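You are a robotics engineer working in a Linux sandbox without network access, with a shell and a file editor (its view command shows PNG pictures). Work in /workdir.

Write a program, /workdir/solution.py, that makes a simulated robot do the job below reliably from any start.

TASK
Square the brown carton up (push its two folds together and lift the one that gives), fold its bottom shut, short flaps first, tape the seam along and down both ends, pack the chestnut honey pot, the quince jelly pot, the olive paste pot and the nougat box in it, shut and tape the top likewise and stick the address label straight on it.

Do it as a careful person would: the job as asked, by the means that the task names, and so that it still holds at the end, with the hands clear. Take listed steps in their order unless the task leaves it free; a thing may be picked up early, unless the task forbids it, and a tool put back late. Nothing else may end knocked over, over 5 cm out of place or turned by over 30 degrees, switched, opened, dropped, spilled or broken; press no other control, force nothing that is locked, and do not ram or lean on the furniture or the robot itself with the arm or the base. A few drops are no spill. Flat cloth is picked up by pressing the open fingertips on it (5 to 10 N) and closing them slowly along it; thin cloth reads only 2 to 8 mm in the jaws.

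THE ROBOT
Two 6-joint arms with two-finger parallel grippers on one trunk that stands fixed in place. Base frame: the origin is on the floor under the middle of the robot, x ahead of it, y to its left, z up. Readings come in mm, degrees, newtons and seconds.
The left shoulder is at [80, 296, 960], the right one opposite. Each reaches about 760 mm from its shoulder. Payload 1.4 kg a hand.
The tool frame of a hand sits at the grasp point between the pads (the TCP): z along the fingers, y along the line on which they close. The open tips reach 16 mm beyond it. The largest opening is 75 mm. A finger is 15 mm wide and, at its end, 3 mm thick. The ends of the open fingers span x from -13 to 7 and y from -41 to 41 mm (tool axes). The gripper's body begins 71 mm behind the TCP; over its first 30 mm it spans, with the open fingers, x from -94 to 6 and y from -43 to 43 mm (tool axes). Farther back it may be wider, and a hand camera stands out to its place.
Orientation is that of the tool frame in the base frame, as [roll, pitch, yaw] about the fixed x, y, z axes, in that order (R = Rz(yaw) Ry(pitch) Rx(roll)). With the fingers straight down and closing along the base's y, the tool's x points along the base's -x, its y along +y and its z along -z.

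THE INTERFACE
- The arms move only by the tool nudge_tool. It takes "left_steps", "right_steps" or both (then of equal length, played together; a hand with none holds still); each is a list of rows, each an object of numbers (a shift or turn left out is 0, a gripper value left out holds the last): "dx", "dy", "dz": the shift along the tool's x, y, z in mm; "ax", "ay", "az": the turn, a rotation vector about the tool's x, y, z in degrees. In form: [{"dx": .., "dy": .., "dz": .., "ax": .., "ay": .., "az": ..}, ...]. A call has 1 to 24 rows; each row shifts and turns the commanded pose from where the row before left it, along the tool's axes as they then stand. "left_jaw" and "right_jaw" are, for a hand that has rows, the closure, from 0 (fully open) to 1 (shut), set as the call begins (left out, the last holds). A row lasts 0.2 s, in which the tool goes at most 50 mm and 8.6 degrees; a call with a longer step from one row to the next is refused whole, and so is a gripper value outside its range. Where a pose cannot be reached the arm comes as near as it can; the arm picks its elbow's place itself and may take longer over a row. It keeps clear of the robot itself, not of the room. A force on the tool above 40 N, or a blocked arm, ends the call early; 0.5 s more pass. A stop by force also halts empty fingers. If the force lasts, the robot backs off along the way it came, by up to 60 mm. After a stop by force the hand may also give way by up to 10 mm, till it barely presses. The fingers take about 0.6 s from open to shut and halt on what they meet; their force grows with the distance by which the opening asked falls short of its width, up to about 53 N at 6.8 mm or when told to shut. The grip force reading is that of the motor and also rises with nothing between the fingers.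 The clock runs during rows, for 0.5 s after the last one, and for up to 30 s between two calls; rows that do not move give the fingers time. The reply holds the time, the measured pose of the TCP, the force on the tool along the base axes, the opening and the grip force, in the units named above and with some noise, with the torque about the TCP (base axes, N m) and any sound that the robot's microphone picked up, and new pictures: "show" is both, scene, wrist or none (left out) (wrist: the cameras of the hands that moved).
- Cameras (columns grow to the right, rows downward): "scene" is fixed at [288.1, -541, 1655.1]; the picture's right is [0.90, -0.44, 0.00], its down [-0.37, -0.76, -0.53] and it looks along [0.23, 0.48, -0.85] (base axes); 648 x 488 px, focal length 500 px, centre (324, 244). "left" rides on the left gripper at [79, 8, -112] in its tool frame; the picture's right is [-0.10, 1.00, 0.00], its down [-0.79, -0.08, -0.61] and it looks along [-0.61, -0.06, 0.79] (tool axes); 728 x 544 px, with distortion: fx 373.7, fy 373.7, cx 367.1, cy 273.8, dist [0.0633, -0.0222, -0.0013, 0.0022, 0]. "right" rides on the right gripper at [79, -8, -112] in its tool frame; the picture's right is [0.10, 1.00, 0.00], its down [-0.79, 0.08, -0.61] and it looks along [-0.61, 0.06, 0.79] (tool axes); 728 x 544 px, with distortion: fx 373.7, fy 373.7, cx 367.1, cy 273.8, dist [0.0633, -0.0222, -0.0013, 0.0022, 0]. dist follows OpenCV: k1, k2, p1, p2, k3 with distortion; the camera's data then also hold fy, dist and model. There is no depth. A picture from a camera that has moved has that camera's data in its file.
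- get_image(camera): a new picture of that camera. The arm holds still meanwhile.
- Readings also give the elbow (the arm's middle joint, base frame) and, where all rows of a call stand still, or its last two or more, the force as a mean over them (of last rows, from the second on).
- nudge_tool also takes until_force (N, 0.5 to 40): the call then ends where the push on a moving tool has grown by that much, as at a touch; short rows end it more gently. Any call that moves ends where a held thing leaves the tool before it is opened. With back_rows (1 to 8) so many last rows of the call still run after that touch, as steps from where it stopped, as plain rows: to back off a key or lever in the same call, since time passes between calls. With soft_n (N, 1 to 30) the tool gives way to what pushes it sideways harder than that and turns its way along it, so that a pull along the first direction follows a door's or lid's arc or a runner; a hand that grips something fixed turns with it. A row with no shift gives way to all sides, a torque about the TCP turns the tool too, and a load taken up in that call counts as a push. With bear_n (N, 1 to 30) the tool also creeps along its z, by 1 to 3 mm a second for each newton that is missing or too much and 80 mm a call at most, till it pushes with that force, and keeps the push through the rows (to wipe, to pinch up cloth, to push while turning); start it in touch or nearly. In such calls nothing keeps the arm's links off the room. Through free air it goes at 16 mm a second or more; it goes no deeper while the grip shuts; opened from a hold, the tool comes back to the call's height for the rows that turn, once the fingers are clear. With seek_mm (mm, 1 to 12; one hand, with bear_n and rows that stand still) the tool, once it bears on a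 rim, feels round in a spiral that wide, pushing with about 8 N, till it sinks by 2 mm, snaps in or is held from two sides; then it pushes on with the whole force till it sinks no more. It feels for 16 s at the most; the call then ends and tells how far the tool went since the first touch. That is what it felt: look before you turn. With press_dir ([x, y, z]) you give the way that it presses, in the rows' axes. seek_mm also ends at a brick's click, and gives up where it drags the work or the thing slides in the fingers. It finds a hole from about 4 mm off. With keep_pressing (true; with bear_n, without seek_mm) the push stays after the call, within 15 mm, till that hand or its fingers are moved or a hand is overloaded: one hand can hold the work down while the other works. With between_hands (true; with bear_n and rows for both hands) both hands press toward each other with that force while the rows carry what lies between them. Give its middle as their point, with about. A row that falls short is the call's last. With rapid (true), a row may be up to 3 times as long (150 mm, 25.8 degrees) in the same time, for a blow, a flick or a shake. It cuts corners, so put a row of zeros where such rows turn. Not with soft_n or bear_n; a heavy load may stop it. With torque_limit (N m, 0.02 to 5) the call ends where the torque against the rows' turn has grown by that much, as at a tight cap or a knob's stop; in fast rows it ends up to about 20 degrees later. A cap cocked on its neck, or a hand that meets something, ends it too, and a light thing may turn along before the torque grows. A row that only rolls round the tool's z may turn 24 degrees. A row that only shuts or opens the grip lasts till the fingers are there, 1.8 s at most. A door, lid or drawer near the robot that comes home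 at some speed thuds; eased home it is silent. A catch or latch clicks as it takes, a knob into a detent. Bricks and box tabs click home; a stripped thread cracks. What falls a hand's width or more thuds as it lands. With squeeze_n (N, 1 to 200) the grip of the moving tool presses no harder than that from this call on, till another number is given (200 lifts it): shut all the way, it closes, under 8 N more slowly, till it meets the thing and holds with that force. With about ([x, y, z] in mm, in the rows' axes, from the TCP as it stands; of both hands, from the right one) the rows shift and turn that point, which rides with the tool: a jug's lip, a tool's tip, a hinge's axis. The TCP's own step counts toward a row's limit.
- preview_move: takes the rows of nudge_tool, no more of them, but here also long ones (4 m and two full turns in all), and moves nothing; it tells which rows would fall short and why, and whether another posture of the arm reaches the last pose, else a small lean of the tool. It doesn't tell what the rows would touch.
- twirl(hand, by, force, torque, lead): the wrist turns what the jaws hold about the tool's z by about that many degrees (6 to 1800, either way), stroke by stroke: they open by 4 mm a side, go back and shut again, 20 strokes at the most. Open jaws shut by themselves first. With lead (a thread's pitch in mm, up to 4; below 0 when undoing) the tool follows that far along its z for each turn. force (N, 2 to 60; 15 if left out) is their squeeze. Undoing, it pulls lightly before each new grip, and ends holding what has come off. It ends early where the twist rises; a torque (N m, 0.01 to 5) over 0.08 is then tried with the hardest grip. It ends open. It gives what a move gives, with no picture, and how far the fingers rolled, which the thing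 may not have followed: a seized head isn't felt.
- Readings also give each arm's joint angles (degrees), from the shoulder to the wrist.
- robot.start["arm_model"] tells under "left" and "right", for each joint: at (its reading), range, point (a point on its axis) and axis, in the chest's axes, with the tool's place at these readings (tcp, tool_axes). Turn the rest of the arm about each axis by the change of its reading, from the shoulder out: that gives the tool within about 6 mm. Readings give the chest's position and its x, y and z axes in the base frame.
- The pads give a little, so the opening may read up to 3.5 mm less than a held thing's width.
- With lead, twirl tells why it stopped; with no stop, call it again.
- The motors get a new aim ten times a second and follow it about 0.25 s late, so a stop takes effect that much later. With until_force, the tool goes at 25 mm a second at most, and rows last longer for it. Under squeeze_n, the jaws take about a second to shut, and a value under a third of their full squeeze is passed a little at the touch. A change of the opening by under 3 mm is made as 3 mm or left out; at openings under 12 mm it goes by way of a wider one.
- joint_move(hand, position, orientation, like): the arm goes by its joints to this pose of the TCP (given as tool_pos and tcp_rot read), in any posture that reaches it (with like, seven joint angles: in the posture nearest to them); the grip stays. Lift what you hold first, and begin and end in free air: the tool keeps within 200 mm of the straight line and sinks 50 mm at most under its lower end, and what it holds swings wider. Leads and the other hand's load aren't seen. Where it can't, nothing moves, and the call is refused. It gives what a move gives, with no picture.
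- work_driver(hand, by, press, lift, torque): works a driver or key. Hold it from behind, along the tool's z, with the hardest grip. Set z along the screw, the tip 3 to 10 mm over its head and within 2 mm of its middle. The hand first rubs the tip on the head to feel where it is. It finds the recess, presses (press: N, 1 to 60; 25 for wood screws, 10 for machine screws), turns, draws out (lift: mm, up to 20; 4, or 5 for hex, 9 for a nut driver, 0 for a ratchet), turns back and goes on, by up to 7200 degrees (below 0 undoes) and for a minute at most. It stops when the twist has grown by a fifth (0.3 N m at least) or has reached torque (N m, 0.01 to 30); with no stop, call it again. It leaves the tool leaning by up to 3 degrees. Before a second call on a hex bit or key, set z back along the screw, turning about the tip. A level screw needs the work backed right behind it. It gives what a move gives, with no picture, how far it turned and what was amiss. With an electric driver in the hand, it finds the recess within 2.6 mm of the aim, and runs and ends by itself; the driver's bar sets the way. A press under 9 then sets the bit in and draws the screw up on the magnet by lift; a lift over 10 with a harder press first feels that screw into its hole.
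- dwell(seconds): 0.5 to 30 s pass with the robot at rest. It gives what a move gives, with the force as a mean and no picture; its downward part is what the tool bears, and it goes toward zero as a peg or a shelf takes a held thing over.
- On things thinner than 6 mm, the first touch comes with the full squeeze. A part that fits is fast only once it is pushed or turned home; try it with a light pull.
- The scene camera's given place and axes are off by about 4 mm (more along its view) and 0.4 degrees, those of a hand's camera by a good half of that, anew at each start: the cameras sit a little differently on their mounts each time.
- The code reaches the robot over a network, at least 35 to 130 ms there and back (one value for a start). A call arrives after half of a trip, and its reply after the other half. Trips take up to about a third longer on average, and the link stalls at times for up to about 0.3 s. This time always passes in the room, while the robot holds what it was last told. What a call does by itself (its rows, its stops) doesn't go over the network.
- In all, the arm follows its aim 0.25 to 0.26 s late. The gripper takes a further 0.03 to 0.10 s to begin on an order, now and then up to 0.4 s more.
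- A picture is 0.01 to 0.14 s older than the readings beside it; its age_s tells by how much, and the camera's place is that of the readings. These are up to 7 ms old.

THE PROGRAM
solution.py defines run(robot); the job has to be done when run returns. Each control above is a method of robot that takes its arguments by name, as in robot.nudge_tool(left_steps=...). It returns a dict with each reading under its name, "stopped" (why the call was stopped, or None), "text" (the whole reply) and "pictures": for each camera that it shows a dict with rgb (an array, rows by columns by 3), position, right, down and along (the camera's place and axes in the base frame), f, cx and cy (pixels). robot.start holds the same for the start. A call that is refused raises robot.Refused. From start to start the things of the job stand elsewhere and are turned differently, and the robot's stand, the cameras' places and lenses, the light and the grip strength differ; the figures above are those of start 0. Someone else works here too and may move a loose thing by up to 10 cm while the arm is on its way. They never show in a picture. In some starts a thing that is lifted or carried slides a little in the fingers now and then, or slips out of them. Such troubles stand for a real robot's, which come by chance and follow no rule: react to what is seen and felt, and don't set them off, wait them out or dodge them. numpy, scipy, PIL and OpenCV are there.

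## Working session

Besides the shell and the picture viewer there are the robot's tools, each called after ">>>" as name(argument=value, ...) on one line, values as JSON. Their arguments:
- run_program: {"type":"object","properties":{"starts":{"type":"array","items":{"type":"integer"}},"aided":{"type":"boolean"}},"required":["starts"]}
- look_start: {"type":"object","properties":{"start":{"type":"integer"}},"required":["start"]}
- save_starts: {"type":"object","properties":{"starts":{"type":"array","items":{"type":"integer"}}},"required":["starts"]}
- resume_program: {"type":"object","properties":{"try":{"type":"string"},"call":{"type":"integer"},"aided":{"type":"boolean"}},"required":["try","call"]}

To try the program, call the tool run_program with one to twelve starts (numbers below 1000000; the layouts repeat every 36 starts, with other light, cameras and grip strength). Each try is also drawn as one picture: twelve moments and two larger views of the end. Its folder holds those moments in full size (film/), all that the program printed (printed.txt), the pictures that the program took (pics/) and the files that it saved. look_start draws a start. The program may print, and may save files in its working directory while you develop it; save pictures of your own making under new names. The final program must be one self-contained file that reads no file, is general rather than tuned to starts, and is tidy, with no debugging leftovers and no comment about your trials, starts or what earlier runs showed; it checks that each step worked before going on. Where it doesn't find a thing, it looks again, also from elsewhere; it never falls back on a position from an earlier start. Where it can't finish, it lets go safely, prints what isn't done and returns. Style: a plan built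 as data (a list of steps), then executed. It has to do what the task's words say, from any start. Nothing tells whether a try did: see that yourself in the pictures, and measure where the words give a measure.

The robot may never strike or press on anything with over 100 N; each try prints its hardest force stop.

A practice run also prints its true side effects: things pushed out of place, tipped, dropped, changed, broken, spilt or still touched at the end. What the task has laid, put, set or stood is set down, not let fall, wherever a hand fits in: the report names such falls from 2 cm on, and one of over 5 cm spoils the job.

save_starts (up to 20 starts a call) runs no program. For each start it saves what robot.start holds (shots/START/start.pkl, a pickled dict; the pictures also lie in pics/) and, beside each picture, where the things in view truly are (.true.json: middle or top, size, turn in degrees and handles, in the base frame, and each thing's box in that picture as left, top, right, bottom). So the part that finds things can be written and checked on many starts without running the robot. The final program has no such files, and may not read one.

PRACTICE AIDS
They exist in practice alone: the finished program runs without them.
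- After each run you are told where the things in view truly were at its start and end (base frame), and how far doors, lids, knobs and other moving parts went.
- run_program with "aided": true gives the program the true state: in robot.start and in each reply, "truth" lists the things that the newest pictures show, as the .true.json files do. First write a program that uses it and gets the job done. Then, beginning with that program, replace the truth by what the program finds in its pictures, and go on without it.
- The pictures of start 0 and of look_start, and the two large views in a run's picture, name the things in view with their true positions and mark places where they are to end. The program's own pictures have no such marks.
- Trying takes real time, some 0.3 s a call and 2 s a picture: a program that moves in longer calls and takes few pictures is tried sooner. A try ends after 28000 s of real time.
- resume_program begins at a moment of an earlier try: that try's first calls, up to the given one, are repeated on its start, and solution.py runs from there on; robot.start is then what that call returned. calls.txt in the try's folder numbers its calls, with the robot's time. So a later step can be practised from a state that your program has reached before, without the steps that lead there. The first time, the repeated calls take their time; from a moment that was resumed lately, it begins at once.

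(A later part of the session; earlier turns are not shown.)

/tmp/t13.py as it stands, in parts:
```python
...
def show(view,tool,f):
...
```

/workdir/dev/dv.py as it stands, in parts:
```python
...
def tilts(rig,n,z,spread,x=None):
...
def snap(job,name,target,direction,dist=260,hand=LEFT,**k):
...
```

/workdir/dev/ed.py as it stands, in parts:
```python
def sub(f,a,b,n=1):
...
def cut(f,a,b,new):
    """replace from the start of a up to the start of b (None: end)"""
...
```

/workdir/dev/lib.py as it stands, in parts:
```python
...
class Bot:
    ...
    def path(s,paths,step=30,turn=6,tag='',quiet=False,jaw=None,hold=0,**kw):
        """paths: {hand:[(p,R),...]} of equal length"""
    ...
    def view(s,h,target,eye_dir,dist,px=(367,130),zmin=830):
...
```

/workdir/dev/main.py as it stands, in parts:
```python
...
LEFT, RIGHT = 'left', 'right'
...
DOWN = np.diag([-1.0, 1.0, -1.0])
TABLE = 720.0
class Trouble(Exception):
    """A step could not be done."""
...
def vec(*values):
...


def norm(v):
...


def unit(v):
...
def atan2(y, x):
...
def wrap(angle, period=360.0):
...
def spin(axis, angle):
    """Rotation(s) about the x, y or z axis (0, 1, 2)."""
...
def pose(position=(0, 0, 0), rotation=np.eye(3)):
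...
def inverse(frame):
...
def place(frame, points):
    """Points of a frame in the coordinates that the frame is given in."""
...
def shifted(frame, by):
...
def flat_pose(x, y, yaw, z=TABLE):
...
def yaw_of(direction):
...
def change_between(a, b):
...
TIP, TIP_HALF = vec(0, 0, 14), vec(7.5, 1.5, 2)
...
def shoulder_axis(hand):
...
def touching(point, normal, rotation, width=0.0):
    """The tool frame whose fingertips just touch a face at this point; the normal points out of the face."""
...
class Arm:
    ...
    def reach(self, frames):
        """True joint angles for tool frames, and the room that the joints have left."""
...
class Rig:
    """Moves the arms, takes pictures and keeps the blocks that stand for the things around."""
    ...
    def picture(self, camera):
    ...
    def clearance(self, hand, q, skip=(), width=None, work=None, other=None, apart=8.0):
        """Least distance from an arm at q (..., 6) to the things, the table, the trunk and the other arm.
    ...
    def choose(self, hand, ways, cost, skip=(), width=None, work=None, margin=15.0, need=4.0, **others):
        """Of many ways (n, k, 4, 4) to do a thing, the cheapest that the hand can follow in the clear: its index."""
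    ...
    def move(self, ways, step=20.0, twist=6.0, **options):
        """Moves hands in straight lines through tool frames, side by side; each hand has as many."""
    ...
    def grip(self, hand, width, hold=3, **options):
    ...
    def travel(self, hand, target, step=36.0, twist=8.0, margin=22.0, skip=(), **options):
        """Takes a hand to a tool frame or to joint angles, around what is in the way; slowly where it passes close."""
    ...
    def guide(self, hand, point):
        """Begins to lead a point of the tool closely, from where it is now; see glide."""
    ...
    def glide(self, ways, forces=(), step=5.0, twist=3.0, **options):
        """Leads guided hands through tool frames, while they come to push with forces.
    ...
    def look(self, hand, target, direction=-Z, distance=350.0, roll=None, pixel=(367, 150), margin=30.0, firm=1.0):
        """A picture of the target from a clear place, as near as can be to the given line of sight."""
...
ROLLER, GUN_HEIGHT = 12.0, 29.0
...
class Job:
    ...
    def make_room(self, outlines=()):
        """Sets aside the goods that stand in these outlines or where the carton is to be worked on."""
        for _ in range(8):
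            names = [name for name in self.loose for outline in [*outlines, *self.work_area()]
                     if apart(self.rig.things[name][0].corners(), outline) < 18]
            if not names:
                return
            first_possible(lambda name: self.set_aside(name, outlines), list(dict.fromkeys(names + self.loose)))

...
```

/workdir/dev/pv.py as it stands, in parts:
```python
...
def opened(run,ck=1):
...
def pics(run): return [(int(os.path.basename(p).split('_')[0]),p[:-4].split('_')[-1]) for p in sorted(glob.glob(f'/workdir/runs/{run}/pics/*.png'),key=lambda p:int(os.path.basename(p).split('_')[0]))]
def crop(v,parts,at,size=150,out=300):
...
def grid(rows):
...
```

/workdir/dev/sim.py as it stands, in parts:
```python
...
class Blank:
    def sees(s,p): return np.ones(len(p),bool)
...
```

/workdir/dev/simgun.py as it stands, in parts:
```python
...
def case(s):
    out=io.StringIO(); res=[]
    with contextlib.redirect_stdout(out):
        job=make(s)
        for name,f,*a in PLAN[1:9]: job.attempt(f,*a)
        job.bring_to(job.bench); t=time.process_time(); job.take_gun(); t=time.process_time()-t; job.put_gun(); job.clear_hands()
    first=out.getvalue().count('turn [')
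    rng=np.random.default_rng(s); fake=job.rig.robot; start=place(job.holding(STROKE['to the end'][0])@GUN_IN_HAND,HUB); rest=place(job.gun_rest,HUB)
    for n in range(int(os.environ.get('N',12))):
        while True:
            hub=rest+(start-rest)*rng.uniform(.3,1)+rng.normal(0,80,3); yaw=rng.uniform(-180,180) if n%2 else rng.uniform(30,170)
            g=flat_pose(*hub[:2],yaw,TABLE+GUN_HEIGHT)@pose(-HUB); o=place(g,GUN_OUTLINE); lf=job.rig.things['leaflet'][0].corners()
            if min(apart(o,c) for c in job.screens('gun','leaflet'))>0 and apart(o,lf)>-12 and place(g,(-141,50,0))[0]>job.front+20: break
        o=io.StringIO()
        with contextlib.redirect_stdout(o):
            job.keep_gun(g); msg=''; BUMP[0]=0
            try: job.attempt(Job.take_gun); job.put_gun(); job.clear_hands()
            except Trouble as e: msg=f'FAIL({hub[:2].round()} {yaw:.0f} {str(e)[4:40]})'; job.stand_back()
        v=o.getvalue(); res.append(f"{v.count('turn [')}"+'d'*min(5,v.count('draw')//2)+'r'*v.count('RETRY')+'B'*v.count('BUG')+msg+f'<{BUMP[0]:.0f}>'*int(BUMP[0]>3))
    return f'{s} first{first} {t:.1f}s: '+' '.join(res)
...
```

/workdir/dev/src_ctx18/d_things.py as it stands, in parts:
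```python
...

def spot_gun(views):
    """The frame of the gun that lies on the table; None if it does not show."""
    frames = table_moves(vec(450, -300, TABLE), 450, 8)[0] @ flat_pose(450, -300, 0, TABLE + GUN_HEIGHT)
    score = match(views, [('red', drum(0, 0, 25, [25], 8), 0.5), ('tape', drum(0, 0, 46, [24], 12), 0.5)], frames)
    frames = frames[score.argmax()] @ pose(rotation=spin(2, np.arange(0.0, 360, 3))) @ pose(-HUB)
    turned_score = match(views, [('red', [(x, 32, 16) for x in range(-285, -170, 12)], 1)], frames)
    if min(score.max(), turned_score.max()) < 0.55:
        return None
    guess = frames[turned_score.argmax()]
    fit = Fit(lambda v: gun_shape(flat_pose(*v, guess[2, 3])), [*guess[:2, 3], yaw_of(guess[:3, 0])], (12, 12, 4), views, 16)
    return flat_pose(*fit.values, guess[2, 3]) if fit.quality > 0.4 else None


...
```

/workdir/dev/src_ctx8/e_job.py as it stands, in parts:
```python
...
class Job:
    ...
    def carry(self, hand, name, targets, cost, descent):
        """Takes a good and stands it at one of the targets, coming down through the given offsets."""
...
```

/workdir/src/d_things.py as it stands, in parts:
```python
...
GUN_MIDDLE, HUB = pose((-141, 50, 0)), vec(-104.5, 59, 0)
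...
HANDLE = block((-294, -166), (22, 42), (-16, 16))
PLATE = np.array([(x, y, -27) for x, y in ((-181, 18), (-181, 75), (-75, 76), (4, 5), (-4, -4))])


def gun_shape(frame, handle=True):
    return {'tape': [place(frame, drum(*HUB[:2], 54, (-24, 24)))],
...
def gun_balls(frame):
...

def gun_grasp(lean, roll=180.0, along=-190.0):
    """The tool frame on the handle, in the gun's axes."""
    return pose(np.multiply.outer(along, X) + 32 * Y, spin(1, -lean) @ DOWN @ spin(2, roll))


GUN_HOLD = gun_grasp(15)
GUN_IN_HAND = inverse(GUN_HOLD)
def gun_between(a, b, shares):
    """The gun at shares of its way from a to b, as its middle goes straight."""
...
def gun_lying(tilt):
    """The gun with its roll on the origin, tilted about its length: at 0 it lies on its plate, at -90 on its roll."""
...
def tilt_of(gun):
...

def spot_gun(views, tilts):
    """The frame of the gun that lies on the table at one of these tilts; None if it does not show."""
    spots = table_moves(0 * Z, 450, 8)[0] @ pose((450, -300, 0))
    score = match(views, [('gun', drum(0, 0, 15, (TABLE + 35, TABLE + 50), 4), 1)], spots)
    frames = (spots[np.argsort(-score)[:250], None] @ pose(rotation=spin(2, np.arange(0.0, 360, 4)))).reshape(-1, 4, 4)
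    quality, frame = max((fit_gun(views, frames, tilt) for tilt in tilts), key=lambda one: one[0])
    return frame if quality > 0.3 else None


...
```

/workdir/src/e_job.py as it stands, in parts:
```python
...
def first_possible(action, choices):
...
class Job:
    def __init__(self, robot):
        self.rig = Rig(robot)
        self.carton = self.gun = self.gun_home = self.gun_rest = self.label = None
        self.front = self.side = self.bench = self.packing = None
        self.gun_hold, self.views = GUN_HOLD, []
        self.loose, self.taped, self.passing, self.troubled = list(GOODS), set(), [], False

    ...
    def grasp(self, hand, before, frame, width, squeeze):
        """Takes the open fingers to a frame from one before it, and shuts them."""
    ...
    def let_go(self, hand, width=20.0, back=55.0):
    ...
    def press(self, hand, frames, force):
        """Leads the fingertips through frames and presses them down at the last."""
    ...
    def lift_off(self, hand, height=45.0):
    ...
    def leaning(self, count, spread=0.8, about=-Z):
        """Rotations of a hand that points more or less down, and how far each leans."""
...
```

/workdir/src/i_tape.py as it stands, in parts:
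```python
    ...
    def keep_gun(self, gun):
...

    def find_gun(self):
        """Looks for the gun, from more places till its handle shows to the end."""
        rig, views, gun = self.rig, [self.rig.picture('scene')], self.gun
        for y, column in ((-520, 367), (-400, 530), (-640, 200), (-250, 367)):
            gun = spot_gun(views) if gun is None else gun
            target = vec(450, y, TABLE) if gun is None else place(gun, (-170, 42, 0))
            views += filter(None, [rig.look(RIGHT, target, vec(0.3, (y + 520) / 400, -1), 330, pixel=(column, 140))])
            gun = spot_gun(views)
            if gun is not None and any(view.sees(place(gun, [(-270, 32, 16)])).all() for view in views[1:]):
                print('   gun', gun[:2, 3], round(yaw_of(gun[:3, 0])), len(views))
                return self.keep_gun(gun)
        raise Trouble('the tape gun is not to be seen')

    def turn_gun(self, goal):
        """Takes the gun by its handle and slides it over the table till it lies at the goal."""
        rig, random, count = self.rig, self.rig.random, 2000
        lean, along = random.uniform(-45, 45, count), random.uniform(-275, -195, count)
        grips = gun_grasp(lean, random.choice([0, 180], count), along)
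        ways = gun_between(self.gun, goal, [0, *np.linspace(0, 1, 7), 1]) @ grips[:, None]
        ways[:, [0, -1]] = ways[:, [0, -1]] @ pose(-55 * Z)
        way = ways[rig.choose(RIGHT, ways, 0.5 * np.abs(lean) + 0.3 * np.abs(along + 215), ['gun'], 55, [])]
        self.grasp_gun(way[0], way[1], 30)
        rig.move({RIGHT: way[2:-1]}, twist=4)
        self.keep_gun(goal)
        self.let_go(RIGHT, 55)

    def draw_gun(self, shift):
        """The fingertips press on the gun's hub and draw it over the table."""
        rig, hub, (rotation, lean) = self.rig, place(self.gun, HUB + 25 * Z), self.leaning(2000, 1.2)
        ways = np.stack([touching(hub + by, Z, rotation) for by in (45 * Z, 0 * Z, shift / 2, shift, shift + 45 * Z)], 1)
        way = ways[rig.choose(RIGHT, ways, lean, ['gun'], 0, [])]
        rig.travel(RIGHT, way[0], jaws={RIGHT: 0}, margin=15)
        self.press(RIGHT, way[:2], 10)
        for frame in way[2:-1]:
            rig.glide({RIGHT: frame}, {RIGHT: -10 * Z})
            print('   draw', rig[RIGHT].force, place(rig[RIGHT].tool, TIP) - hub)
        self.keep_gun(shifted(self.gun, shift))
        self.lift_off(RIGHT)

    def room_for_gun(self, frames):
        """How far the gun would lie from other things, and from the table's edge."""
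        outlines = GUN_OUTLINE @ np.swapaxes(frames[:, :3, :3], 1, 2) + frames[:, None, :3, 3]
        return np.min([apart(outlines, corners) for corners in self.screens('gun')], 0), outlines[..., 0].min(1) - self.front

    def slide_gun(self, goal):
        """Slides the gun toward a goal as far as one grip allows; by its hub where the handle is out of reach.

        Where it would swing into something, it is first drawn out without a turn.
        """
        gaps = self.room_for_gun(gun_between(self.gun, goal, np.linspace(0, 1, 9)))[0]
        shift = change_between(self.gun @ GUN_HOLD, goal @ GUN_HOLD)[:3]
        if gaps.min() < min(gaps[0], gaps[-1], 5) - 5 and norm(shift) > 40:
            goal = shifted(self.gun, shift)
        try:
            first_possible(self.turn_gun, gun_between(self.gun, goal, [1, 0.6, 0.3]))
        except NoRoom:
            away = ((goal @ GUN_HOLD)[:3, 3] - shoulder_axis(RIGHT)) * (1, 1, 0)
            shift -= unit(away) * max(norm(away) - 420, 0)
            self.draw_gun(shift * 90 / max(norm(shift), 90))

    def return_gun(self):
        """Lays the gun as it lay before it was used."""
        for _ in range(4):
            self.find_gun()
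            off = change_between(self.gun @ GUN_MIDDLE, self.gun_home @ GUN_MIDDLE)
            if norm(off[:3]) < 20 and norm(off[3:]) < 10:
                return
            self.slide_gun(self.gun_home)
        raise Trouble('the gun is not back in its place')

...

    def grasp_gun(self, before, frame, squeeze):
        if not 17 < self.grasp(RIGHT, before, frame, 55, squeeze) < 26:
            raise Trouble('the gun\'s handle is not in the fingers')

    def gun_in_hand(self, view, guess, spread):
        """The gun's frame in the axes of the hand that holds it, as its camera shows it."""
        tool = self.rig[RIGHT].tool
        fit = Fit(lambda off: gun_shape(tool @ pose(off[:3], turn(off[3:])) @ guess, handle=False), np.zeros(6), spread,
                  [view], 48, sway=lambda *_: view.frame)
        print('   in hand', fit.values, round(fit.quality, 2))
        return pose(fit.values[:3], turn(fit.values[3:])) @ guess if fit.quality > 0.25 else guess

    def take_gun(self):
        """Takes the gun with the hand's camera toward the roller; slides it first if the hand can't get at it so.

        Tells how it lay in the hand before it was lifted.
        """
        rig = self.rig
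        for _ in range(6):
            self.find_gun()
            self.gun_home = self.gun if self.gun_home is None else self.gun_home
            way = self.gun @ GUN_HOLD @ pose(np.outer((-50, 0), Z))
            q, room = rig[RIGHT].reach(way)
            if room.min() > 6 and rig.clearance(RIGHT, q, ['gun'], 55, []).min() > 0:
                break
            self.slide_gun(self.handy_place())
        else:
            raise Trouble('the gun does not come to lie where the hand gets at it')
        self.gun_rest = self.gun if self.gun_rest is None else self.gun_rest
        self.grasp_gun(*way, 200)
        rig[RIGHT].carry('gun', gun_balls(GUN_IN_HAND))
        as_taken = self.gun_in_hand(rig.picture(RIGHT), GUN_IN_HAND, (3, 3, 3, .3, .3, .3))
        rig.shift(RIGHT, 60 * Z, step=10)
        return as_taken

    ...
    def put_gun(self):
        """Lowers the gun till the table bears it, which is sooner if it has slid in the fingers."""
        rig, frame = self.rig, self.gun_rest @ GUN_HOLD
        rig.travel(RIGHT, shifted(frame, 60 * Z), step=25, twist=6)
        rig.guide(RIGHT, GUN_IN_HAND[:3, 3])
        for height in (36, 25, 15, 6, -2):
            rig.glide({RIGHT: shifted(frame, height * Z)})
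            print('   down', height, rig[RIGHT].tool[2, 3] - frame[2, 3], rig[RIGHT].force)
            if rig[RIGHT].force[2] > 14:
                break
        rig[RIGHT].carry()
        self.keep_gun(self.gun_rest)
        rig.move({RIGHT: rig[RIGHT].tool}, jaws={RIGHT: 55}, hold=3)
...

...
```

```bash
cd /workdir && python - <<'E'
import sys; sys.path.insert(0,'dev')
from ed import *
sub('d_things.py','''def spot_gun(views, tilts):
    """The frame of the gun that lies on the table at one of these tilts; None if it does not show."""''','''def spot_gun(views):
    """The frame of the gun, whichever way up it lies on the table; None if it does not show."""''')
sub('d_things.py','for tilt in tilts), key','for tilt in (0, *TIPS_AT)), key')
cut('d_things.py','def gun_grasp(','GUN_HOLD = ','''def gun_grasp(lean, roll=180.0, along=-190.0, tilt=0.0):
    """The tool frame on the handle, in the axes of a gun that lies so tilted."""
    return pose(np.multiply.outer(along, X) + 32 * Y, spin(0, -tilt) @ spin(1, -lean) @ DOWN @ spin(2, roll))


''')
sub('d_things.py','''PLATE = np.array(''','''PLATE = np.array(''')
sub('d_things.py','''(-4, -4))])
''','''(-4, -4))])
# For a gun that has fallen over to a tilt: the tilts from which it tips a quarter turn nearer to lying on its plate.
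TIPS_AT = {-90: (-50, -15), 90: (15, 50), -180: (-108, -90)}
''')
cut('i_tape.py','    def find_gun(self):','    def room_for_gun','''    def find_gun(self):
        """Looks for the gun, from more places till a hand's camera has shown its roll and the end of its handle."""
        rig, views, gun = self.rig, [self.rig.picture('scene')], self.gun
        for y, along in ((-520, -150), (-400, -240), (-640, -150), (-250, -240), (-520, -200)):
            gun = spot_gun(views) if gun is None else gun
            target = vec(450, y, TABLE) if gun is None else place(gun, (along, 42, 0))
            views += filter(None, [rig.look(RIGHT, target, vec(0.3, (y + 520) / 400, -1), 330)])
            gun = spot_gun(views)
            if gun is not None and np.all(sum(view.sees(place(gun, [HUB, (-270, 32, 0)])) for view in views[1:])):
                print('   gun', gun[:2, 3], round(yaw_of(gun[:3, 0])), tilt_of(gun), len(views))
                return self.keep_gun(gun)
        raise Trouble('the tape gun is not to be seen')

    def gun_grips(self, count, farthest):
        """Grips from above on the handle as it lies, up to so far from the roller; and their costs."""
        random = self.rig.random
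        lean, along = random.uniform(-45, 45, count), random.uniform(-farthest, -198, count)
        grips = gun_grasp(lean, random.choice([0, 180], count), along, tilt_of(self.gun))
        return grips, 0.5 * np.abs(lean) + 0.3 * np.abs(along + 215)

    def grasp_gun(self, grip, squeeze):
        frame, width = self.gun @ grip, 2 * np.abs(grip[:3, 1]) @ HANDLE.half
        if not -4 < self.grasp(RIGHT, frame @ pose(-50 * Z), frame, 55, squeeze) - width < 6:
            raise Trouble('the gun\\'s handle is not in the fingers')

    def hold_gun(self, grip, rest):
        """Grips the gun to carry it, and notes how it is to be laid down."""
        self.grasp_gun(grip, 200)
        self.rig[RIGHT].carry('gun', gun_balls(inverse(grip)))
        self.gun_laying = grip, rest

    def turn_gun(self, goal):
        """Takes the gun by its handle and slides it over the table till it lies at the goal."""
        rig, (grips, cost) = self.rig, self.gun_grips(2000, 275)
        ways = gun_between(self.gun, goal, [0, *np.linspace(0, 1, 7), 1]) @ grips[:, None]
        ways[:, [0, -1]] = ways[:, [0, -1]] @ pose(-50 * Z)
        k = rig.choose(RIGHT, ways, cost, ['gun'], 55, [])
        self.grasp_gun(grips[k], 30)
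        rig.move({RIGHT: ways[k, 2:-1]}, twist=4)
        self.keep_gun(goal)
        self.let_go(RIGHT, 55)

    def right_gun(self):
        """Lifts a gun that has fallen over, and lays it near its own place so that it tips toward its plate."""
        rig, random, count = self.rig, self.rig.random, 20000
        (grips, cost), tilts = self.gun_grips(count, 220), random.uniform(*TIPS_AT[tilt_of(self.gun)], count)
        shifts, yaws = random.uniform(-130, 130, (count, 3)) * (1, 1, 0), random.uniform(0, 360, count)
        middle = (self.gun_home @ GUN_MIDDLE)[:3, 3] * (1, 1, 0)
        goals = pose(middle + shifts, spin(2, yaws)) @ pose(60 * X) @ gun_lying(tilts)
        (gap, inset), starts, ends = self.room_for_gun(goals), self.gun @ grips, goals @ grips
        ways = np.stack([starts @ pose(-50 * Z), starts, shifted(starts, 60 * Z),
                         shifted(ends, 60 * Z), ends, ends @ pose(-50 * Z)], 1)
        cost += 0.1 * norm(shifts) + 0.5 * np.abs(tilts) + np.maximum(90 - gap, 0) + 2 * np.maximum(50 - inset, 0)
        k = rig.choose(RIGHT, ways, cost, ['gun'], 55, [])
        print('right', rig.chosen, tilts[k].round(), yaws[k].round(), shifts[k], gap[k].round(), inset[k].round())
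        self.hold_gun(grips[k], goals[k])
        rig.shift(RIGHT, 60 * Z, step=10)
        self.put_gun()

    def draw_gun(self, shift):
        """The fingertips press on the gun over its hub and draw it over the table."""
        rig, top, (rotation, lean) = self.rig, place(self.gun, HUB), self.leaning(2000, 1.2)
        top += (top[2] - TABLE - 4) * Z
        ways = np.stack([touching(top + by, Z, rotation) for by in (45 * Z, 0 * Z, shift / 2, shift, shift + 45 * Z)], 1)
        way = ways[rig.choose(RIGHT, ways, lean, ['gun'], 0, [])]
        rig.travel(RIGHT, way[0], jaws={RIGHT: 0}, margin=15)
        self.press(RIGHT, way[:2], 10)
        for frame in way[2:-1]:
            rig.glide({RIGHT: frame}, {RIGHT: -10 * Z})
            print('   draw', rig[RIGHT].force, place(rig[RIGHT].tool, TIP) - top)
        self.keep_gun(shifted(self.gun, shift))
        self.lift_off(RIGHT)

''')
cut('i_tape.py','    def slide_gun(self, goal):','    def return_gun','''    def move_gun(self, goal):
        """Brings the gun nearer to lying at a goal, as far as one grip allows; by its hub where the handle is out of reach.

        Where it would swing into something, or can't be righted from where it has fallen, it is first drawn out.
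        """
        if tilt_of(self.gun):
            with suppress(NoRoom):
                return self.right_gun()
        gaps = self.room_for_gun(gun_between(self.gun, goal, np.linspace(0, 1, 9)))[0]
        shift = change_between(self.gun @ GUN_HOLD, goal @ GUN_HOLD)[:3] * (1, 1, 0)
        if tilt_of(self.gun) or (gaps.min() < min(gaps[0], gaps[-1], 5) - 5 and norm(shift) > 40):
            goal = shifted(self.gun, shift)
        try:
            first_possible(self.turn_gun, gun_between(self.gun, goal, [1, 0.6, 0.3]))
        except NoRoom:
            away = ((goal @ GUN_HOLD)[:3, 3] - shoulder_axis(RIGHT)) * (1, 1, 0)
            shift -= unit(away) * max(norm(away) - 420, 0)
            self.draw_gun(shift * 90 / max(norm(shift), 90))

''')
sub('i_tape.py','self.slide_gun(','self.move_gun(',5)
cut('i_tape.py','    def grasp_gun(self, before, frame, squeeze):','    def gun_in_hand','')
sub('i_tape.py','''        self.grasp_gun(*way, 200)
        rig[RIGHT].carry('gun', gun_balls(GUN_IN_HAND))
''','''        self.hold_gun(GUN_HOLD, self.gun_rest)
''')
sub('i_tape.py','''            way = self.gun @ GUN_HOLD @ pose(np.outer((-50, 0), Z))
            q, room = rig[RIGHT].reach(way)
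            if room.min() > 6 and''','''            q, room = rig[RIGHT].reach(self.gun @ GUN_HOLD @ pose(np.outer((-50, 0), Z)))
            if not tilt_of(self.gun) and room.min() > 6 and''')
sub('i_tape.py','''        for _ in range(6):
            self.find_gun()
            self.gun_home''','''        for _ in range(8):
            self.find_gun()
            self.gun_home''')
sub('i_tape.py','''        rig, frame = self.rig, self.gun_rest @ GUN_HOLD
''','''        rig, (grip, rest) = self.rig, self.gun_laying
        frame = rest @ grip
''')
sub('i_tape.py','rig.guide(RIGHT, GUN_IN_HAND[:3, 3])','rig.guide(RIGHT, inverse(grip)[:3, 3])')
sub('i_tape.py','self.keep_gun(self.gun_rest)','self.keep_gun(rest)')
sub('e_job.py','self.gun_home = self.gun_rest = ','self.gun_home = self.gun_rest = self.gun_laying = ')
E
python dev/build.py; cat dev/sim.py
```

```text
"""whole plan on an ideal robot with known layouts: planning failures"""
import sys,io,contextlib,multiprocessing as mp
from dv import *
import dv
WORLDS=pickle.load(open('/workdir/dev/worlds.pkl','rb'))
class Blank:
    def sees(s,p): return np.ones(len(p),bool)
class Fake:
    Refused=KeyError
    def __init__(s,start): s.start=start; s.n=0; s.rows=0; s.pics=0
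    def reply(s):
        r={'stopped':None,'text':'heard: rip'*(s.job.rig[RIGHT].carried=='gun'),'t':0}; s.n+=1
        for h in HANDS:
            r[h+'_tool_pos']=s.T[h][:3,3].tolist(); r[h+'_tcp_rot']=Rotation.from_matrix(s.T[h][:3,:3]).as_euler('xyz',degrees=True).tolist(); r[h+'_width']=s.w[h]; r[h+'_wrist_force']=[0,0,0]; r[h+'_gripper_force']=0
        return r
    def nudge_tool(s,**k):
        s.rows+=max(len(k.get(h+'_steps',[])) for h in HANDS)
        for h in HANDS:
            for r in k.get(h+'_steps',[]):
                d=vec(r['dx'],r['dy'],r['dz']); a=vec(r['ax'],r['ay'],r['az']); assert norm(d)<=50 and norm(a)<=8.6,r
                s.T[h]=s.T[h]@pose(d,turn(a))
            if h+'_jaw' in k:
                s.w[h]=75*(1-k[h+'_jaw'])
                if k[h+'_jaw']==1 and 'squeeze_n' in k:
                    p=s.job.rig[h].goal[:3,3][None]; d={n:min(b.distance(p)[0] for b in bs) for n,bs in s.job.rig.things.items() if bs}; n=min(d,key=d.get)
                    s.w[h]=0.2 if d[n]>8 else {'gun':21.8,'carton':2.9,NOUGAT:38.7,HONEY:51,OLIVE:51,QUINCE:51}.get(n,.2)
        return s.reply()
    def dwell(s,**k): return s.reply()
    joint_move=dwell
class F2:
    def __init__(s,shape,guess,*a,**k): s.values=np.array(guess,float); s.quality=1; s.matched=100; s.doubt=s.values*0; s.values[:3]+=RNG[0].normal(0,(7,7,2.5) if len(guess)==12 else (3,3,.7) if len(guess)==3 else 0)*NOISE
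NOISE=float(os.environ.get('NOISE',1)); RNG=[None]
def patch(fake):
    dv.Fit=main.Fit=F2; main.GIVE*=0; main.STICK*=0
    main.Rig.feel=lambda *a:7.0; main.unevenness=lambda *a:0.0; main.Job.gun_in_hand=lambda s,v,g,sp:pose(rotation=spin(1,RNG[0].uniform(-8,8)*(sp[4]>1)))@g; main.swing_flaps=lambda c,*a:c; main.likeliest_place=lambda v,c,*a:c
    main.match=lambda views,marks,frames:np.ones(len(frames))
    def pic(s,c): fake.pics+=1; return Blank()
    main.Rig.picture=pic
    main.spot_gun=lambda *a:fake.job.gun if fake.job.gun is not None else fake.world['gun']
    main.spot_label=lambda *a:fake.world['label']; main.spot_leaflet=lambda *a:fake.world['leaflet']
    main.spot_good=lambda n,*a:fake.job.rig.things[n][0] if n in fake.job.rig.things else good_at(n,*fake.world['goods'][n])
    main.HOOK=lambda *a:None
    main.spot_flat_carton=lambda v:fake.job.carton.spot
    main.table_edge=lambda v,o,*a:-fake.world['front'] if o[0] else fake.world['side']
    if os.path.exists('/workdir/dev/simx.py'): exec(open('/workdir/dev/simx.py').read(),dict(globals(),fake=fake))
def make(s):
    RNG[0]=np.random.default_rng(s)
    fake=Fake(pickle.load(open(f'/workdir/shots/{s%36}/start.pkl','rb'))); fake.world=WORLDS[s%36]; patch(fake); job=fake.job=Job(fake); rig=job.rig; rig.random=np.random.default_rng(s)
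    fake.T={h:rig[h].aim for h in HANDS}; fake.w={h:75 for h in HANDS}
    rig.things['unknown']=[block((170,1000),(-800,600),(TABLE,TABLE+85)),block((640,1000),(-600,200),(TABLE,1050))]
    for h in HANDS: rig[h].calibrate(rig.random.normal(0,1,17)*ARM_SPREAD*.7); rig.park(h)
    job.keep(Carton(fake.world['spot'])); job.views=[Blank()]; return job
def one(s,plan=None,verbose=False):
    out=io.StringIO(); t=time.time(); msg='ok'
    with contextlib.redirect_stdout(sys.stdout if verbose else out):
        job=make(s); marks=[]
        for name,f,*a in (plan or PLAN[1:int(os.environ.get("UNTIL",99))]):
            print('>>',name,job.rig.robot.n,round(time.time()-t,1))
            try: job.attempt(f,*a)
            except Trouble as e:
                msg=f'{name}: {e} @'+'/'.join(x.name for x in traceback.extract_tb(e.__traceback__)[1:-1]); break
    open(f'/tmp/sim_{s}.txt','w').write(out.getvalue()); rb=job.rig.robot; st=''
    for l in out.getvalue().split('\n'):
        if l.startswith('>>'): st=[k for k,p in enumerate(PLAN) if p[0] in l][0]
        if l.startswith('RETRY'): msg+=f' |{st}:'+l[6:].replace('the ','').replace(' hand has no room at','').replace('  ',' ')
    return f"{s} {msg} [{rb.n}c {rb.rows}r {rb.pics}p {time.time()-t:.0f}s aside{out.getvalue().count('aside')} b{job.bench.astype(int)} p{job.packing.astype(int)}]"
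if __name__=='__main__':
    S=[int(a) for a in sys.argv[1:]] or range(36)
    if len(S)==1: print(one(S[0],verbose=True))
    else:
        with mp.Pool(2) as p:
            for r in p.imap(one,S): print(r,flush=True)
```

```bash
cd /workdir && python - <<'E'
import sys; sys.path.insert(0,'dev')
from ed import *
sub('i_tape.py','''        for _ in range(4):
            self.find_gun()
            off''','''        for _ in range(6):
            self.find_gun()
            off''')
f='/workdir/dev/simgun.py'
sub(f,"    first=out.getvalue()","""    def snap(*a):
        g=job.gun; t=atan2(g[2,1],g[2,2]); T=0 if abs(t)<55 else tilt_of(g)
        return g if abs(wrap(t-T))<.01 else g@inverse(gun_lying(t))@gun_lying(T)
    main.spot_gun=snap
    first=out.getvalue()""")
sub(f,"g=flat_pose(*hub[:2],yaw,TABLE+GUN_HEIGHT)@pose(-HUB);","T=(-90,-90,-90,-180,-180,90)[n%6]; g=flat_pose(*hub[:2],yaw,0)@gun_lying(T);")
sub(f,"""f"{v.count('turn [')}"+""","""{-90:'E',-180:'U',90:'e',0:'F'}[T]+f"{v.count('turn [')}"+""")
E
python dev/build.py; cd dev; export OPENBLAS_NUM_THREADS=1; time N=12 python simgun.py 27 30 33 34 0 13
```

```text
27 first1 0.9s: E4rrrrFAIL([ 444. -518.] 72 gun's handle is not in the fingers) E4rrrrFAIL([ 538. -354.] -18 gun's handle is not in the fingers) E4rrrrFAIL([ 543. -320.] 138 gun's handle is not in the fingers) U5rrrrFAIL([ 371. -340.] -175 gun's handle is not in the fingers) U5rrrrFAIL([ 641. -440.] 108 gun's handle is not in the fingers) e4rrrrFAIL([ 411. -376.] -68 gun's handle is not in the fingers) E4rrrrFAIL([ 570. -379.] 33 gun's handle is not in the fingers) E4rrrrFAIL([ 552. -315.] 15 gun's handle is not in the fingers) E5drrrrFAIL([ 609. -380.] 94 gun's handle is not in the fingers) U5rrrrFAIL([ 363. -353.] -131 gun's handle is not in the fingers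) U5rrrrFAIL([ 534. -417.] 131 gun's handle is not in the fingers) e4rrrrFAIL([ 573. -367.] 7 gun's handle is not in the fingers)
30 first1 0.9s: E6ddrrrrFAIL([ 653. -436.] 140 gun's handle is not in the fingers) E4rrrrFAIL([ 522. -243.] 33 gun's handle is not in the fingers) E5drrrrFAIL([ 625. -319.] 97 gun's handle is not in the fingers) U6drrrrFAIL([ 581. -452.] -62 gun's handle is not in the fingers) U6rrrrFAIL([ 733. -345.] 55 gun's handle is not in the fingers) e5drrrrFAIL([ 664. -367.] 108 gun's handle is not in the fingers) E4rrrrFAIL([ 615. -411.] 54 gun's handle is not in the fingers) E4rrrrFAIL([ 420. -324.] 166 gun's handle is not in the fingers) E5drrrrFAIL([ 613. -271.] 81 gun's handle is not in the fingers) U7drrrrFAIL([ 771. -352.] 28 gun's handle is not in the fingers) U7ddrrrrFAIL([ 689. -394.] 89 gun's handle is not in the fingers) e5drrrrFAIL([ 628. -453.] 118 gun's handle is not in the fingers)
33 first1 0.9s: E4rrrrFAIL([ 468. -330.] 112 gun's handle is not in the fingers) E4rrrrFAIL([ 501. -337.] 6 gun's handle is not in the fingers) E4rrrrFAIL([ 448. -319.] 32 gun's handle is not in the fingers) U6drrrrFAIL([ 438. -327.] -24 gun's handle is not in the fingers) U5rrrrFAIL([ 554. -486.] 161 gun's handle is not in the fingers) e4rrrrFAIL([ 398. -381.] 110 gun's handle is not in the fingers) E5drrrrFAIL([ 594. -349.] 105 gun's handle is not in the fingers) E4rrrrFAIL([ 554. -433.] 14 gun's handle is not in the fingers) E4rrrrFAIL([ 561. -282.] 41 gun's handle is not in the fingers) U5rrrrFAIL([ 496. -271.] -114 gun's handle is not in the fingers) U5rrrrFAIL([ 457. -271.] 149 gun's handle is not in the fingers) e4rrrrFAIL([ 533. -286.] 70 gun's handle is not in the fingers)
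34 first0 0.1s: E4rrrrFAIL([ 352. -240.] 98 gun's handle is not in the fingers) E5drrrrFAIL([ 390. -379.] -77 gun's handle is not in the fingers) E4rrrrFAIL([ 533. -306.] 33 gun's handle is not in the fingers) U5rrrrFAIL([ 451. -449.] 159 gun's handle is not in the fingers) U5rrrrFAIL([ 296. -477.] 76 gun's handle is not in the fingers) e4rrrrFAIL([ 440. -331.] 12 gun's handle is not in the fingers) E5drrrrFAIL([ 501. -537.] 169 gun's handle is not in the fingers) E4rrrrFAIL([ 470. -333.] 23 gun's handle is not in the fingers) E4rrrrFAIL([ 342. -626.] 162 gun's handle is not in the fingers) U5rrrrFAIL([ 481. -434.] 170 gun's handle is not in the fingers) U5rrrrFAIL([ 375. -381.] 77 gun's handle is not in the fingers) e4rrrrFAIL([ 529. -385.] 67 gun's handle is not in the fingers)
Still running in the background as job /tmp/bash_jobs.1000/2d29314fd855 (pid 11354).
```

```bash
cd /workdir && kill -- -$(cat /tmp/bash_jobs.1000/2d29314fd855/pid); python - <<'E'
import sys; sys.path.insert(0,'dev')
from ed import *
sub('/workdir/dev/sim.py',"{'gun':21.8,","{'gun':33 if s.job.gun is not None and tilt_of(s.job.gun)%180 else 21.8,")
sub('i_tape.py','self.rig.random, 20000','self.rig.random, 6000')
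f='/workdir/dev/simgun.py'
sub(f,"        v=o.getvalue();","        v=o.getvalue(); open(f'/tmp/sg_{s}_{n}.txt','w').write(v);")
sub(f,"job.keep_gun(g); msg=''","job.keep_gun(g); t1=time.process_time(); msg=''")
sub(f,"+msg+","+msg+f'/{time.process_time()-t1:.0f}s'+")
E
python dev/build.py; cd dev; export OPENBLAS_NUM_THREADS=1; time N=12 timeout 560 python simgun.py 27 30 33 34; grep -h '^right' /tmp/sg_27_*.txt /tmp/sg_30_*.txt
```

```text
27 first1 0.8s: E1/2s E1/2s E3/4s U2/3s U3/4s e2/2s E2/2s E1/2s E3d/4s U2/3s U3/4s e2/2s
right [16.2 26.6 30.3] -32.0 225.0 [-5.8 21.8  0. ] 143.0 55.0
right [24.1 14.8 20.4] -31.0 258.0 [ 24.2 -32.5  -0. ] 161.0 141.0
right [26.1 14.6 84.6] -102.0 181.0 [-38.  -57.2  -0. ] 144.0 51.0
right [20.  20.4 38.4] -26.0 200.0 [ 2.2  1.6 -0. ] 110.0 49.0
right [28.2 22.6 26.9] 39.0 342.0 [-48.5  15.3   0. ] 139.0 50.0
right [30.5 16.9 33.3] -30.0 208.0 [22.5  0.3 -0. ] 102.0 72.0
right [25.  14.4 81.4] -107.0 204.0 [-10.7 -58.9   0. ] 116.0 101.0
right [19.  27.9 39.9] -33.0 231.0 [-17.   13.7  -0. ] 134.0 52.0
right [  7.3  17.  145.5] -103.0 141.0 [-74.3  -3.5   0. ] 219.0 34.0
right [25.9 30.1 35.1] -39.0 196.0 [ -7.  -19.8   0. ] 116.0 51.0
right [23.9 16.8 26.7] 38.0 63.0 [-43.2 -34.8   0. ] 110.0 175.0
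right [32.  28.6 20.4] -36.0 280.0 [-12.9 -12.4   0. ] 156.0 153.0
right [24.3 28.1 22.7] -33.0 256.0 [ -5.1 -29.1  -0. ] 152.0 109.0
right [23.6 16.3 40.5] -24.0 151.0 [-16.6   3.1   0. ] 103.0 110.0
right [20.  15.9 78. ] -105.0 211.0 [  7.9 -25.5   0. ] 98.0 129.0
right [12.8 23.1 44.8] -29.0 234.0 [ 2.4 54.   0. ] 102.0 71.0
right [14.2 15.8 39.9] -22.0 238.0 [-21.    3.5   0. ] 105.0 77.0
right [27.8 14.5 38.6] -29.0 295.0 [ 77.8 -46.1  -0. ] 148.0 242.0
right [14.2 16.6 41.9] -29.0 260.0 [84.2 15.3  0. ] 103.0 233.0
real	9m20.011s
user	0m0.243s
sys	0m0.046s
```

```bash
cd /workdir && ls /tmp/sg_* | tr '\n' ' '; ps aux --sort=-%cpu | head -5 | cut -c1-150; free -m
```

```text
/tmp/sg_27_0.txt /tmp/sg_27_1.txt /tmp/sg_27_10.txt /tmp/sg_27_11.txt /tmp/sg_27_2.txt /tmp/sg_27_3.txt /tmp/sg_27_4.txt /tmp/sg_27_5.txt /tmp/sg_27_6.txt /tmp/sg_27_7.txt /tmp/sg_27_8.txt /tmp/sg_27_9.txt /tmp/sg_30_0.txt /tmp/sg_30_1.txt /tmp/sg_30_2.txt /tmp/sg_30_3.txt /tmp/sg_30_4.txt /tmp/sg_33_0.txt /tmp/sg_33_1.txt /tmp/sg_33_10.txt /tmp/sg_33_11.txt /tmp/sg_33_2.txt /tmp/sg_33_3.txt /tmp/sg_33_4.txt /tmp/sg_33_5.txt /tmp/sg_33_6.txt /tmp/sg_33_7.txt /tmp/sg_33_8.txt /tmp/sg_33_9.txt /tmp/sg_34_0.txt /tmp/sg_34_1.txt /tmp/sg_34_10.txt /tmp/sg_34_11.txt /tmp/sg_34_2.txt /tmp/sg_34_3.txt /tmp/sg_34_4.txt /tmp/sg_34_5.txt /tmp/sg_34_6.txt /tmp/sg_34_7.txt /tmp/sg_34_8.txt /tmp/sg_34_9.txt USER       PID %CPU %MEM    VSZ   RSS TTY      STAT START   TIME COMMAND
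root         1  0.3  0.3  66464 14420 ?        S<Ll Jan03   2:13 /process_api --firecracker-init --addr 0.0.0.0:2024 --max-ws-buffer-size 32768 --bloc
root     10072  0.2  0.0      0     0 ?        I    06:20   0:16 [kdamond.0]
root        43  0.0  0.0      0     0 ?        SN   Jan03   0:05 [khugepaged]
               total        used        free      shared  buff/cache   available
Mem:            3984         325        3680          13         205        3659
Swap:              0           0           0
```

```bash
cd /workdir/dev; export OPENBLAS_NUM_THREADS=1; N=6 timeout 100 python -c "
import faulthandler; faulthandler.dump_traceback_later(70,exit=True)
import simgun; print(simgun.case(30))
import resource; print(resource.getrusage(0).ru_maxrss/1e3)"; dmesg 2>/dev/null | tail -3
```

```text
Timeout (0:01:10)!
Thread 0x00007f5e3b556780 (most recent call first):
  File "/workdir/dev/main.py", line ??? in cos
  <invalid frame>
```

```bash
cd /workdir/dev; export OPENBLAS_NUM_THREADS=1; N=6 timeout 100 python -c "
import signal
def h(*a): raise KeyboardInterrupt
signal.signal(signal.SIGALRM,h); signal.alarm(50)
import simgun; print(simgun.case(30))" 2>&1 | tail -22 | cut -c1-170
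```

```text
       ~~~~~^^^^^^^^^^^^^^^^
  File "/workdir/dev/main.py", line 754, in clear
    return (self.clearance(hand, line, skip) >= need).all()
            ~~~~~~~~~~~~~~^^^^^^^^^^^^^^^^^^
  File "/workdir/dev/main.py", line 692, in clearance
    middles, radii = self[hand].balls(q, width)
                     ~~~~~~~~~~~~~~~~^^^^^^^^^^
  File "/workdir/dev/main.py", line 626, in balls
    middles, radii = arm_balls(self.hand, self.q if q is None else q, np.vstack(riding))
                     ~~~~~~~~~^^^^^^^^^^^^^^^^^^^^^^^^^^^^^^^^^^^^^^^^^^^^^^^^^^^^^^^^^^
  File "/workdir/dev/main.py", line 316, in arm_balls
    radii = np.r_[[42, 38, 40, 62, 44, 36, 36, 36, 44, 34, 39], on_tool[:, 3]]
            ~~~~~^^^^^^^^^^^^^^^^^^^^^^^^^^^^^^^^^^^^^^^^^^^^^^^^^^^^^^^^^^^^^
    objs = [array(obj, copy=None, subok=True,
            ~~~~~^^^^^^^^^^^^^^^^^^^^^^^^^^^^
                  ndmin=ndmin, dtype=final_dtype) for obj in objs]
                  ^^^^^^^^^^^^^^^^^^^^^^^^^^^^^^^
  File "<string>", line 3, in h
    def h(*a): raise KeyboardInterrupt
               ^^^^^^^^^^^^^^^^^^^^^^^
KeyboardInterrupt
```

```bash
cd /workdir/dev; export OPENBLAS_NUM_THREADS=1; N=6 timeout 100 python -c "
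import simgun,main,sys,traceback
from main import *
R=Rig.route
def route(s,h,g,m=22,skip=(),tries=250):
    r=R(s,h,g,m,skip,tries)
    if r is None and tries>100:
        e=sys.stderr; print(sys.stdout.getvalue(),[x.name for x in traceback.extract_stack()][-6:],s[h].carried,s[h].q_goal,g,s.clearance(h,np.linspace(s[h].q_goal,g,15)),file=e)
        for n in s.things: print(n,s.clearance(h,np.array([s[h].q_goal,g]),[n]),file=e)
        raise KeyboardInterrupt
    return r
Rig.route=route
print(simgun.case(30))" 2>&1 | head -22 | cut -c1-370
```

```text
   gun [ 615.9 -245.1] 97 -90.0 2
turn [-53.3 -43.5 -19.7   3.9  90.3 -15. ] 96.0
 WHY right reach 0 of 6000 per pt [   0    0    0 1405 1349 1276]
  best room [-51.6 -48.4 -56.9 -44.1 -44.1 -31.5] [ -1.3  82.7  13.8  80.8 112.4 -99.1]
 WHY right reach 0 of 2000 per pt [  0   0   0   0  19 112 203 294 260]
  best room [-51.6 -48.5 -28.8  -9.6   8.9  14.9  13.9  12.9  15.2] [  0.6  84.1  13.8  80.2 112.5 -97. ]
 WHY right reach 0 of 2000 per pt [ 0  0  0  0  0  0 15 65 67]
  best room [-52.  -49.3 -37.5 -25.9 -14.4  -3.2   7.8  14.7  16.9] [  0.1  84.2  13.8  79.9 112.1 -97.6]
 WHY right reach 0 of 2000 per pt [0 0 0 0 0 0 0 0 0]
  best room [-51.6 -48.7 -42.7 -36.8 -30.9 -25.1 -19.4 -13.7 -16. ] [  0.4  84.2  13.8  80.  112.5 -97.2]
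   draw [0 0 0] [-44.9  -3.1   5.2]
   draw [0 0 0] [-89.8  -6.2   5.2]
   gun [ 526.1 -251.4] 97 -90.0 2
turn [ 36.5 -37.2 -19.7   3.9  90.3 -15. ] 96.0
right [14.2 16.6 41.9] -29.0 260.0 [84.2 15.3  0. ] 103.0 233.0
   grasp [-0.  0. -0. -0.  0.  0.] 33
 ['take_gun', 'move_gun', 'right_gun', 'put_gun', 'travel', 'route'] gun [  -5.7   55.7   64.4   57.1  105.4 -103.3] [-18.4  60.8  78.4 -10.1  51.3  72.9] [ 16.4  30.8  23.3   5.9 -10.3 -23.8 -33.3 -37.8 -36.7 -29.7 -16.9   0.9  14.6  25.3  36.5]
carton [56.3 36.5]
leaflet [16.4 36.5]
feeder [16.4 36.5]
label [16.4 36.5]
chestnut honey pot [16.4 36.5]
```

```bash
cd /workdir && python - <<'E'
import sys; sys.path.insert(0,'dev')
from ed import *
sub('i_tape.py','''        cost += 0.1 * norm(shifts) + 0.5 * np.abs(tilts) + np.maximum(90 - gap, 0) + 2 * np.maximum(50 - inset, 0)
''','''        cost += (0.1 * norm(shifts) + 0.5 * np.abs(tilts) + 0.25 * np.abs(wrap(yaws - yaw_of(self.gun[:3, 0])))
                 + np.maximum(90 - gap, 0) + 2 * np.maximum(50 - inset, 0))
''')
E
python dev/build.py; cd dev; export OPENBLAS_NUM_THREADS=1; time N=12 timeout 400 python simgun.py 30 33 34 0 13 5 8 21
```

```text
30 first1 0.9s: E7ddd/8s E2/2s E6dd/7s U4dd/9s U4/6s e5ddd/6s E2/2s E4d/4s E3d/4s U4/5s U7ddd/8s e6ddd/6s
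33 first1 0.9s: E2/2s E2/2s E2/2s U4/5s U3/4s e2/2s E4dd/6s E2/2s E2/2s U2/3s U3/4s e2/2s
34 first0 0.1s: E2/2s E2/3s E2/2s U3/4s U2/3s e2/2s E3d/4s E2/2s E2/2s U3/4s U2/3s e2/2s
0 first1 0.9s: E2/2s E3d/4s E2/2s U3/4s U3/4s e2/2s E3/3s E4dd/6s E2/2s U3d/5s U3/4s e2/2s
13 first1 0.8s: E2/2s E3/3s E3d/4s U3/4s U3/4s e2/2s E2/2s E3d/9s E2/2s U3/4s U3/4s e3/3s
5 first1 0.9s: E2/2s E2/2s E2/2s U3/4s U3/4s e2/2s E3d/4s E3d/4s E2/2s U3d/5s U3/4s e2/2s
8 first1 0.9s: E2/2s E2/2s E2/2s U4d/6s U3/4s e3d/4s E2/2s E2/2s E2/2s U4d/5s U4d/5s e2/2s
21 first1 0.9s: E4dd/5s E2/2s E4dd/5s U5dd/7s U4d/5s e2/2s E6d/7s E2/2s E4d/5s U3/4s U3/4s e2/2s
real	4m23.547s
user	7m7.383s
sys	0m40.375s
```

```bash
cd /workdir && grep -n "" runs/115_start243/log.txt | tail -32 | cut -c1-220; cat > /tmp/t6.py <<'E'
import sys; sys.path.insert(0,'/workdir/dev')
from pv import *
P=pics('115_start243'); print(P[-50:])
E
python /tmp/t6.py
```

```text
12:gone 3
13:   grasp [-1.5  1.4  0.8 -0.2  0.5  0.7] 51.2
14:  STOP#68 stopped in row 5 (left hand): the held thing left the tool; the commanded pose is now the measured one
15:  #68 heard: thud
16:RETRY stopped in row 5 (left hand): the held thing left the tool; the commanded pose is now the measured one
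17:right [10.5  9.  32. ] [367.  -86.2 889.6] [ 87.9  28.4 -38.4] [ 44.3 -38.3 -81.1]
18:slide [ 434.8 -168.8    7.4] [ 464.2 -124.2  -20.6] 40
19:chestnut honey pot [40.8 23.5  1.6] -8.0 0 1
20:gone 94
21:chestnut honey pot [43.1 20.2  2.3] -19.0 0 1
22:gone 11
23:   grasp [-1.7  0.1 -2.5 -0.   0.5 -0.3] 29.6
24:RETRY the chestnut honey pot is not in the fingers
25:  STOP#95 stopped in row 3 (left hand): the held thing left the tool; the commanded pose is now the measured one
26:right [10.2  8.9 33.2] [377.6 -86.8 889.6] [ 89.5  23.  -38.2] [ 44.8 -38.9 -80.5]
27:slide [ 434.8 -168.8    7.4] [ 473.9 -127.2  -24.7] 37
28:chestnut honey pot [19.8 33.5  0.5] -4.0 0 1
29:gone 18
30:chestnut honey pot [25.1 15.9  1.5] -9.0 0 1
31:gone 7
32:RETRY the left fingers are held up
33:right [10.5  9.  31.9] [388.3 -82.5 889.6] [ 90.6  17.4 -38.6] [ 44.1 -37.9 -81.3]
34:slide [ 434.8 -168.8    7.4] [ 480.1 -132.2  -27.3] 35
35:chestnut honey pot [19.5 20.8  2.2] -12.0 0 1
36:gone 16
37:chestnut honey pot [23.8 17.2  0.8] 2.0 0 1
38:gone 5
39:  STOP#139 stopped in row 1 (left hand): the held thing left the tool; the commanded pose is now the measured one
40:   grasp [ 0.3 -4.6 -3.1 -1.4 -0.1  0. ] 0.0
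41:RETRY the chestnut honey pot is not in the fingers
42:2 lay the carton out: Trouble('the chestnut honey pot is not in the fingers') @attempt
43:   [fail] #150 bB0 fB0 lB0 rB-0 C[445,-174,722] y-83 t0 !chestnut hon[426,-17,746] y129 t90 lw2 bT-0 rT0
[(11, 'left'), (13, 'left'), (15, 'left'), (18, 'left'), (22, 'left'), (24, 'left'), (27, 'left'), (29, 'left'), (33, 'right'), (36, 'right'), (38, 'right'), (40, 'right'), (43, 'right'), (45, 'right'), (48, 'right'), (50, 'right'), (55, 'left'), (57, 'left'), (60, 'left'), (64, 'right'), (66, 'right'), (67, 'scene'), (69, 'right'), (70, 'scene'), (72, 'left'), (73, 'scene'), (94, 'left'), (95, 'scene'), (97, 'left'), (99, 'left'), (101, 'scene'), (103, 'left'), (104, 'scene'), (122, 'left'), (123, 'scene'), (125, 'left'), (127, 'left'), (128, 'scene'), (130, 'left'), (131, 'scene'), (145, 'left'), (146, 'scene'), (149, 'left'), (150, 'scene'), (152, 'left'), (154, 'left'), (155, 'scene'), (172, 'scene'), (173, 'left'), (174, 'right')]
```

```bash
cd /workdir && cat > /tmp/t6.py <<'E'
import sys; sys.path.insert(0,'/workdir/dev')
from pv import *
job,pic,_=opened('115_start243'); vs=[pic(k,75) for k in (94,95,97,99,101,103,172,173)]
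c=[crop(v,[],(426,-17,746),110 if v.camera!='scene' else 60,260) for v in vs]
grid([c[:4],c[4:]])
E
python /tmp/t6.py; grep -l "thud" runs/*/log.txt runs/*/calls.txt 2>/dev/null | tr '\n' ' '; grep -h -B1 "thud" runs/*/log.txt | grep -c "left hand"; ls runs/115_start243
```

```text
runs/086_start30/log.txt runs/097_start131/log.txt runs/100_start137/log.txt runs/109_start227/log.txt runs/115_start243/log.txt 1
calls.txt
ck_0.pkl
ck_1.pkl
film
film.png
log.txt
pics
printed.txt
solution.py
```

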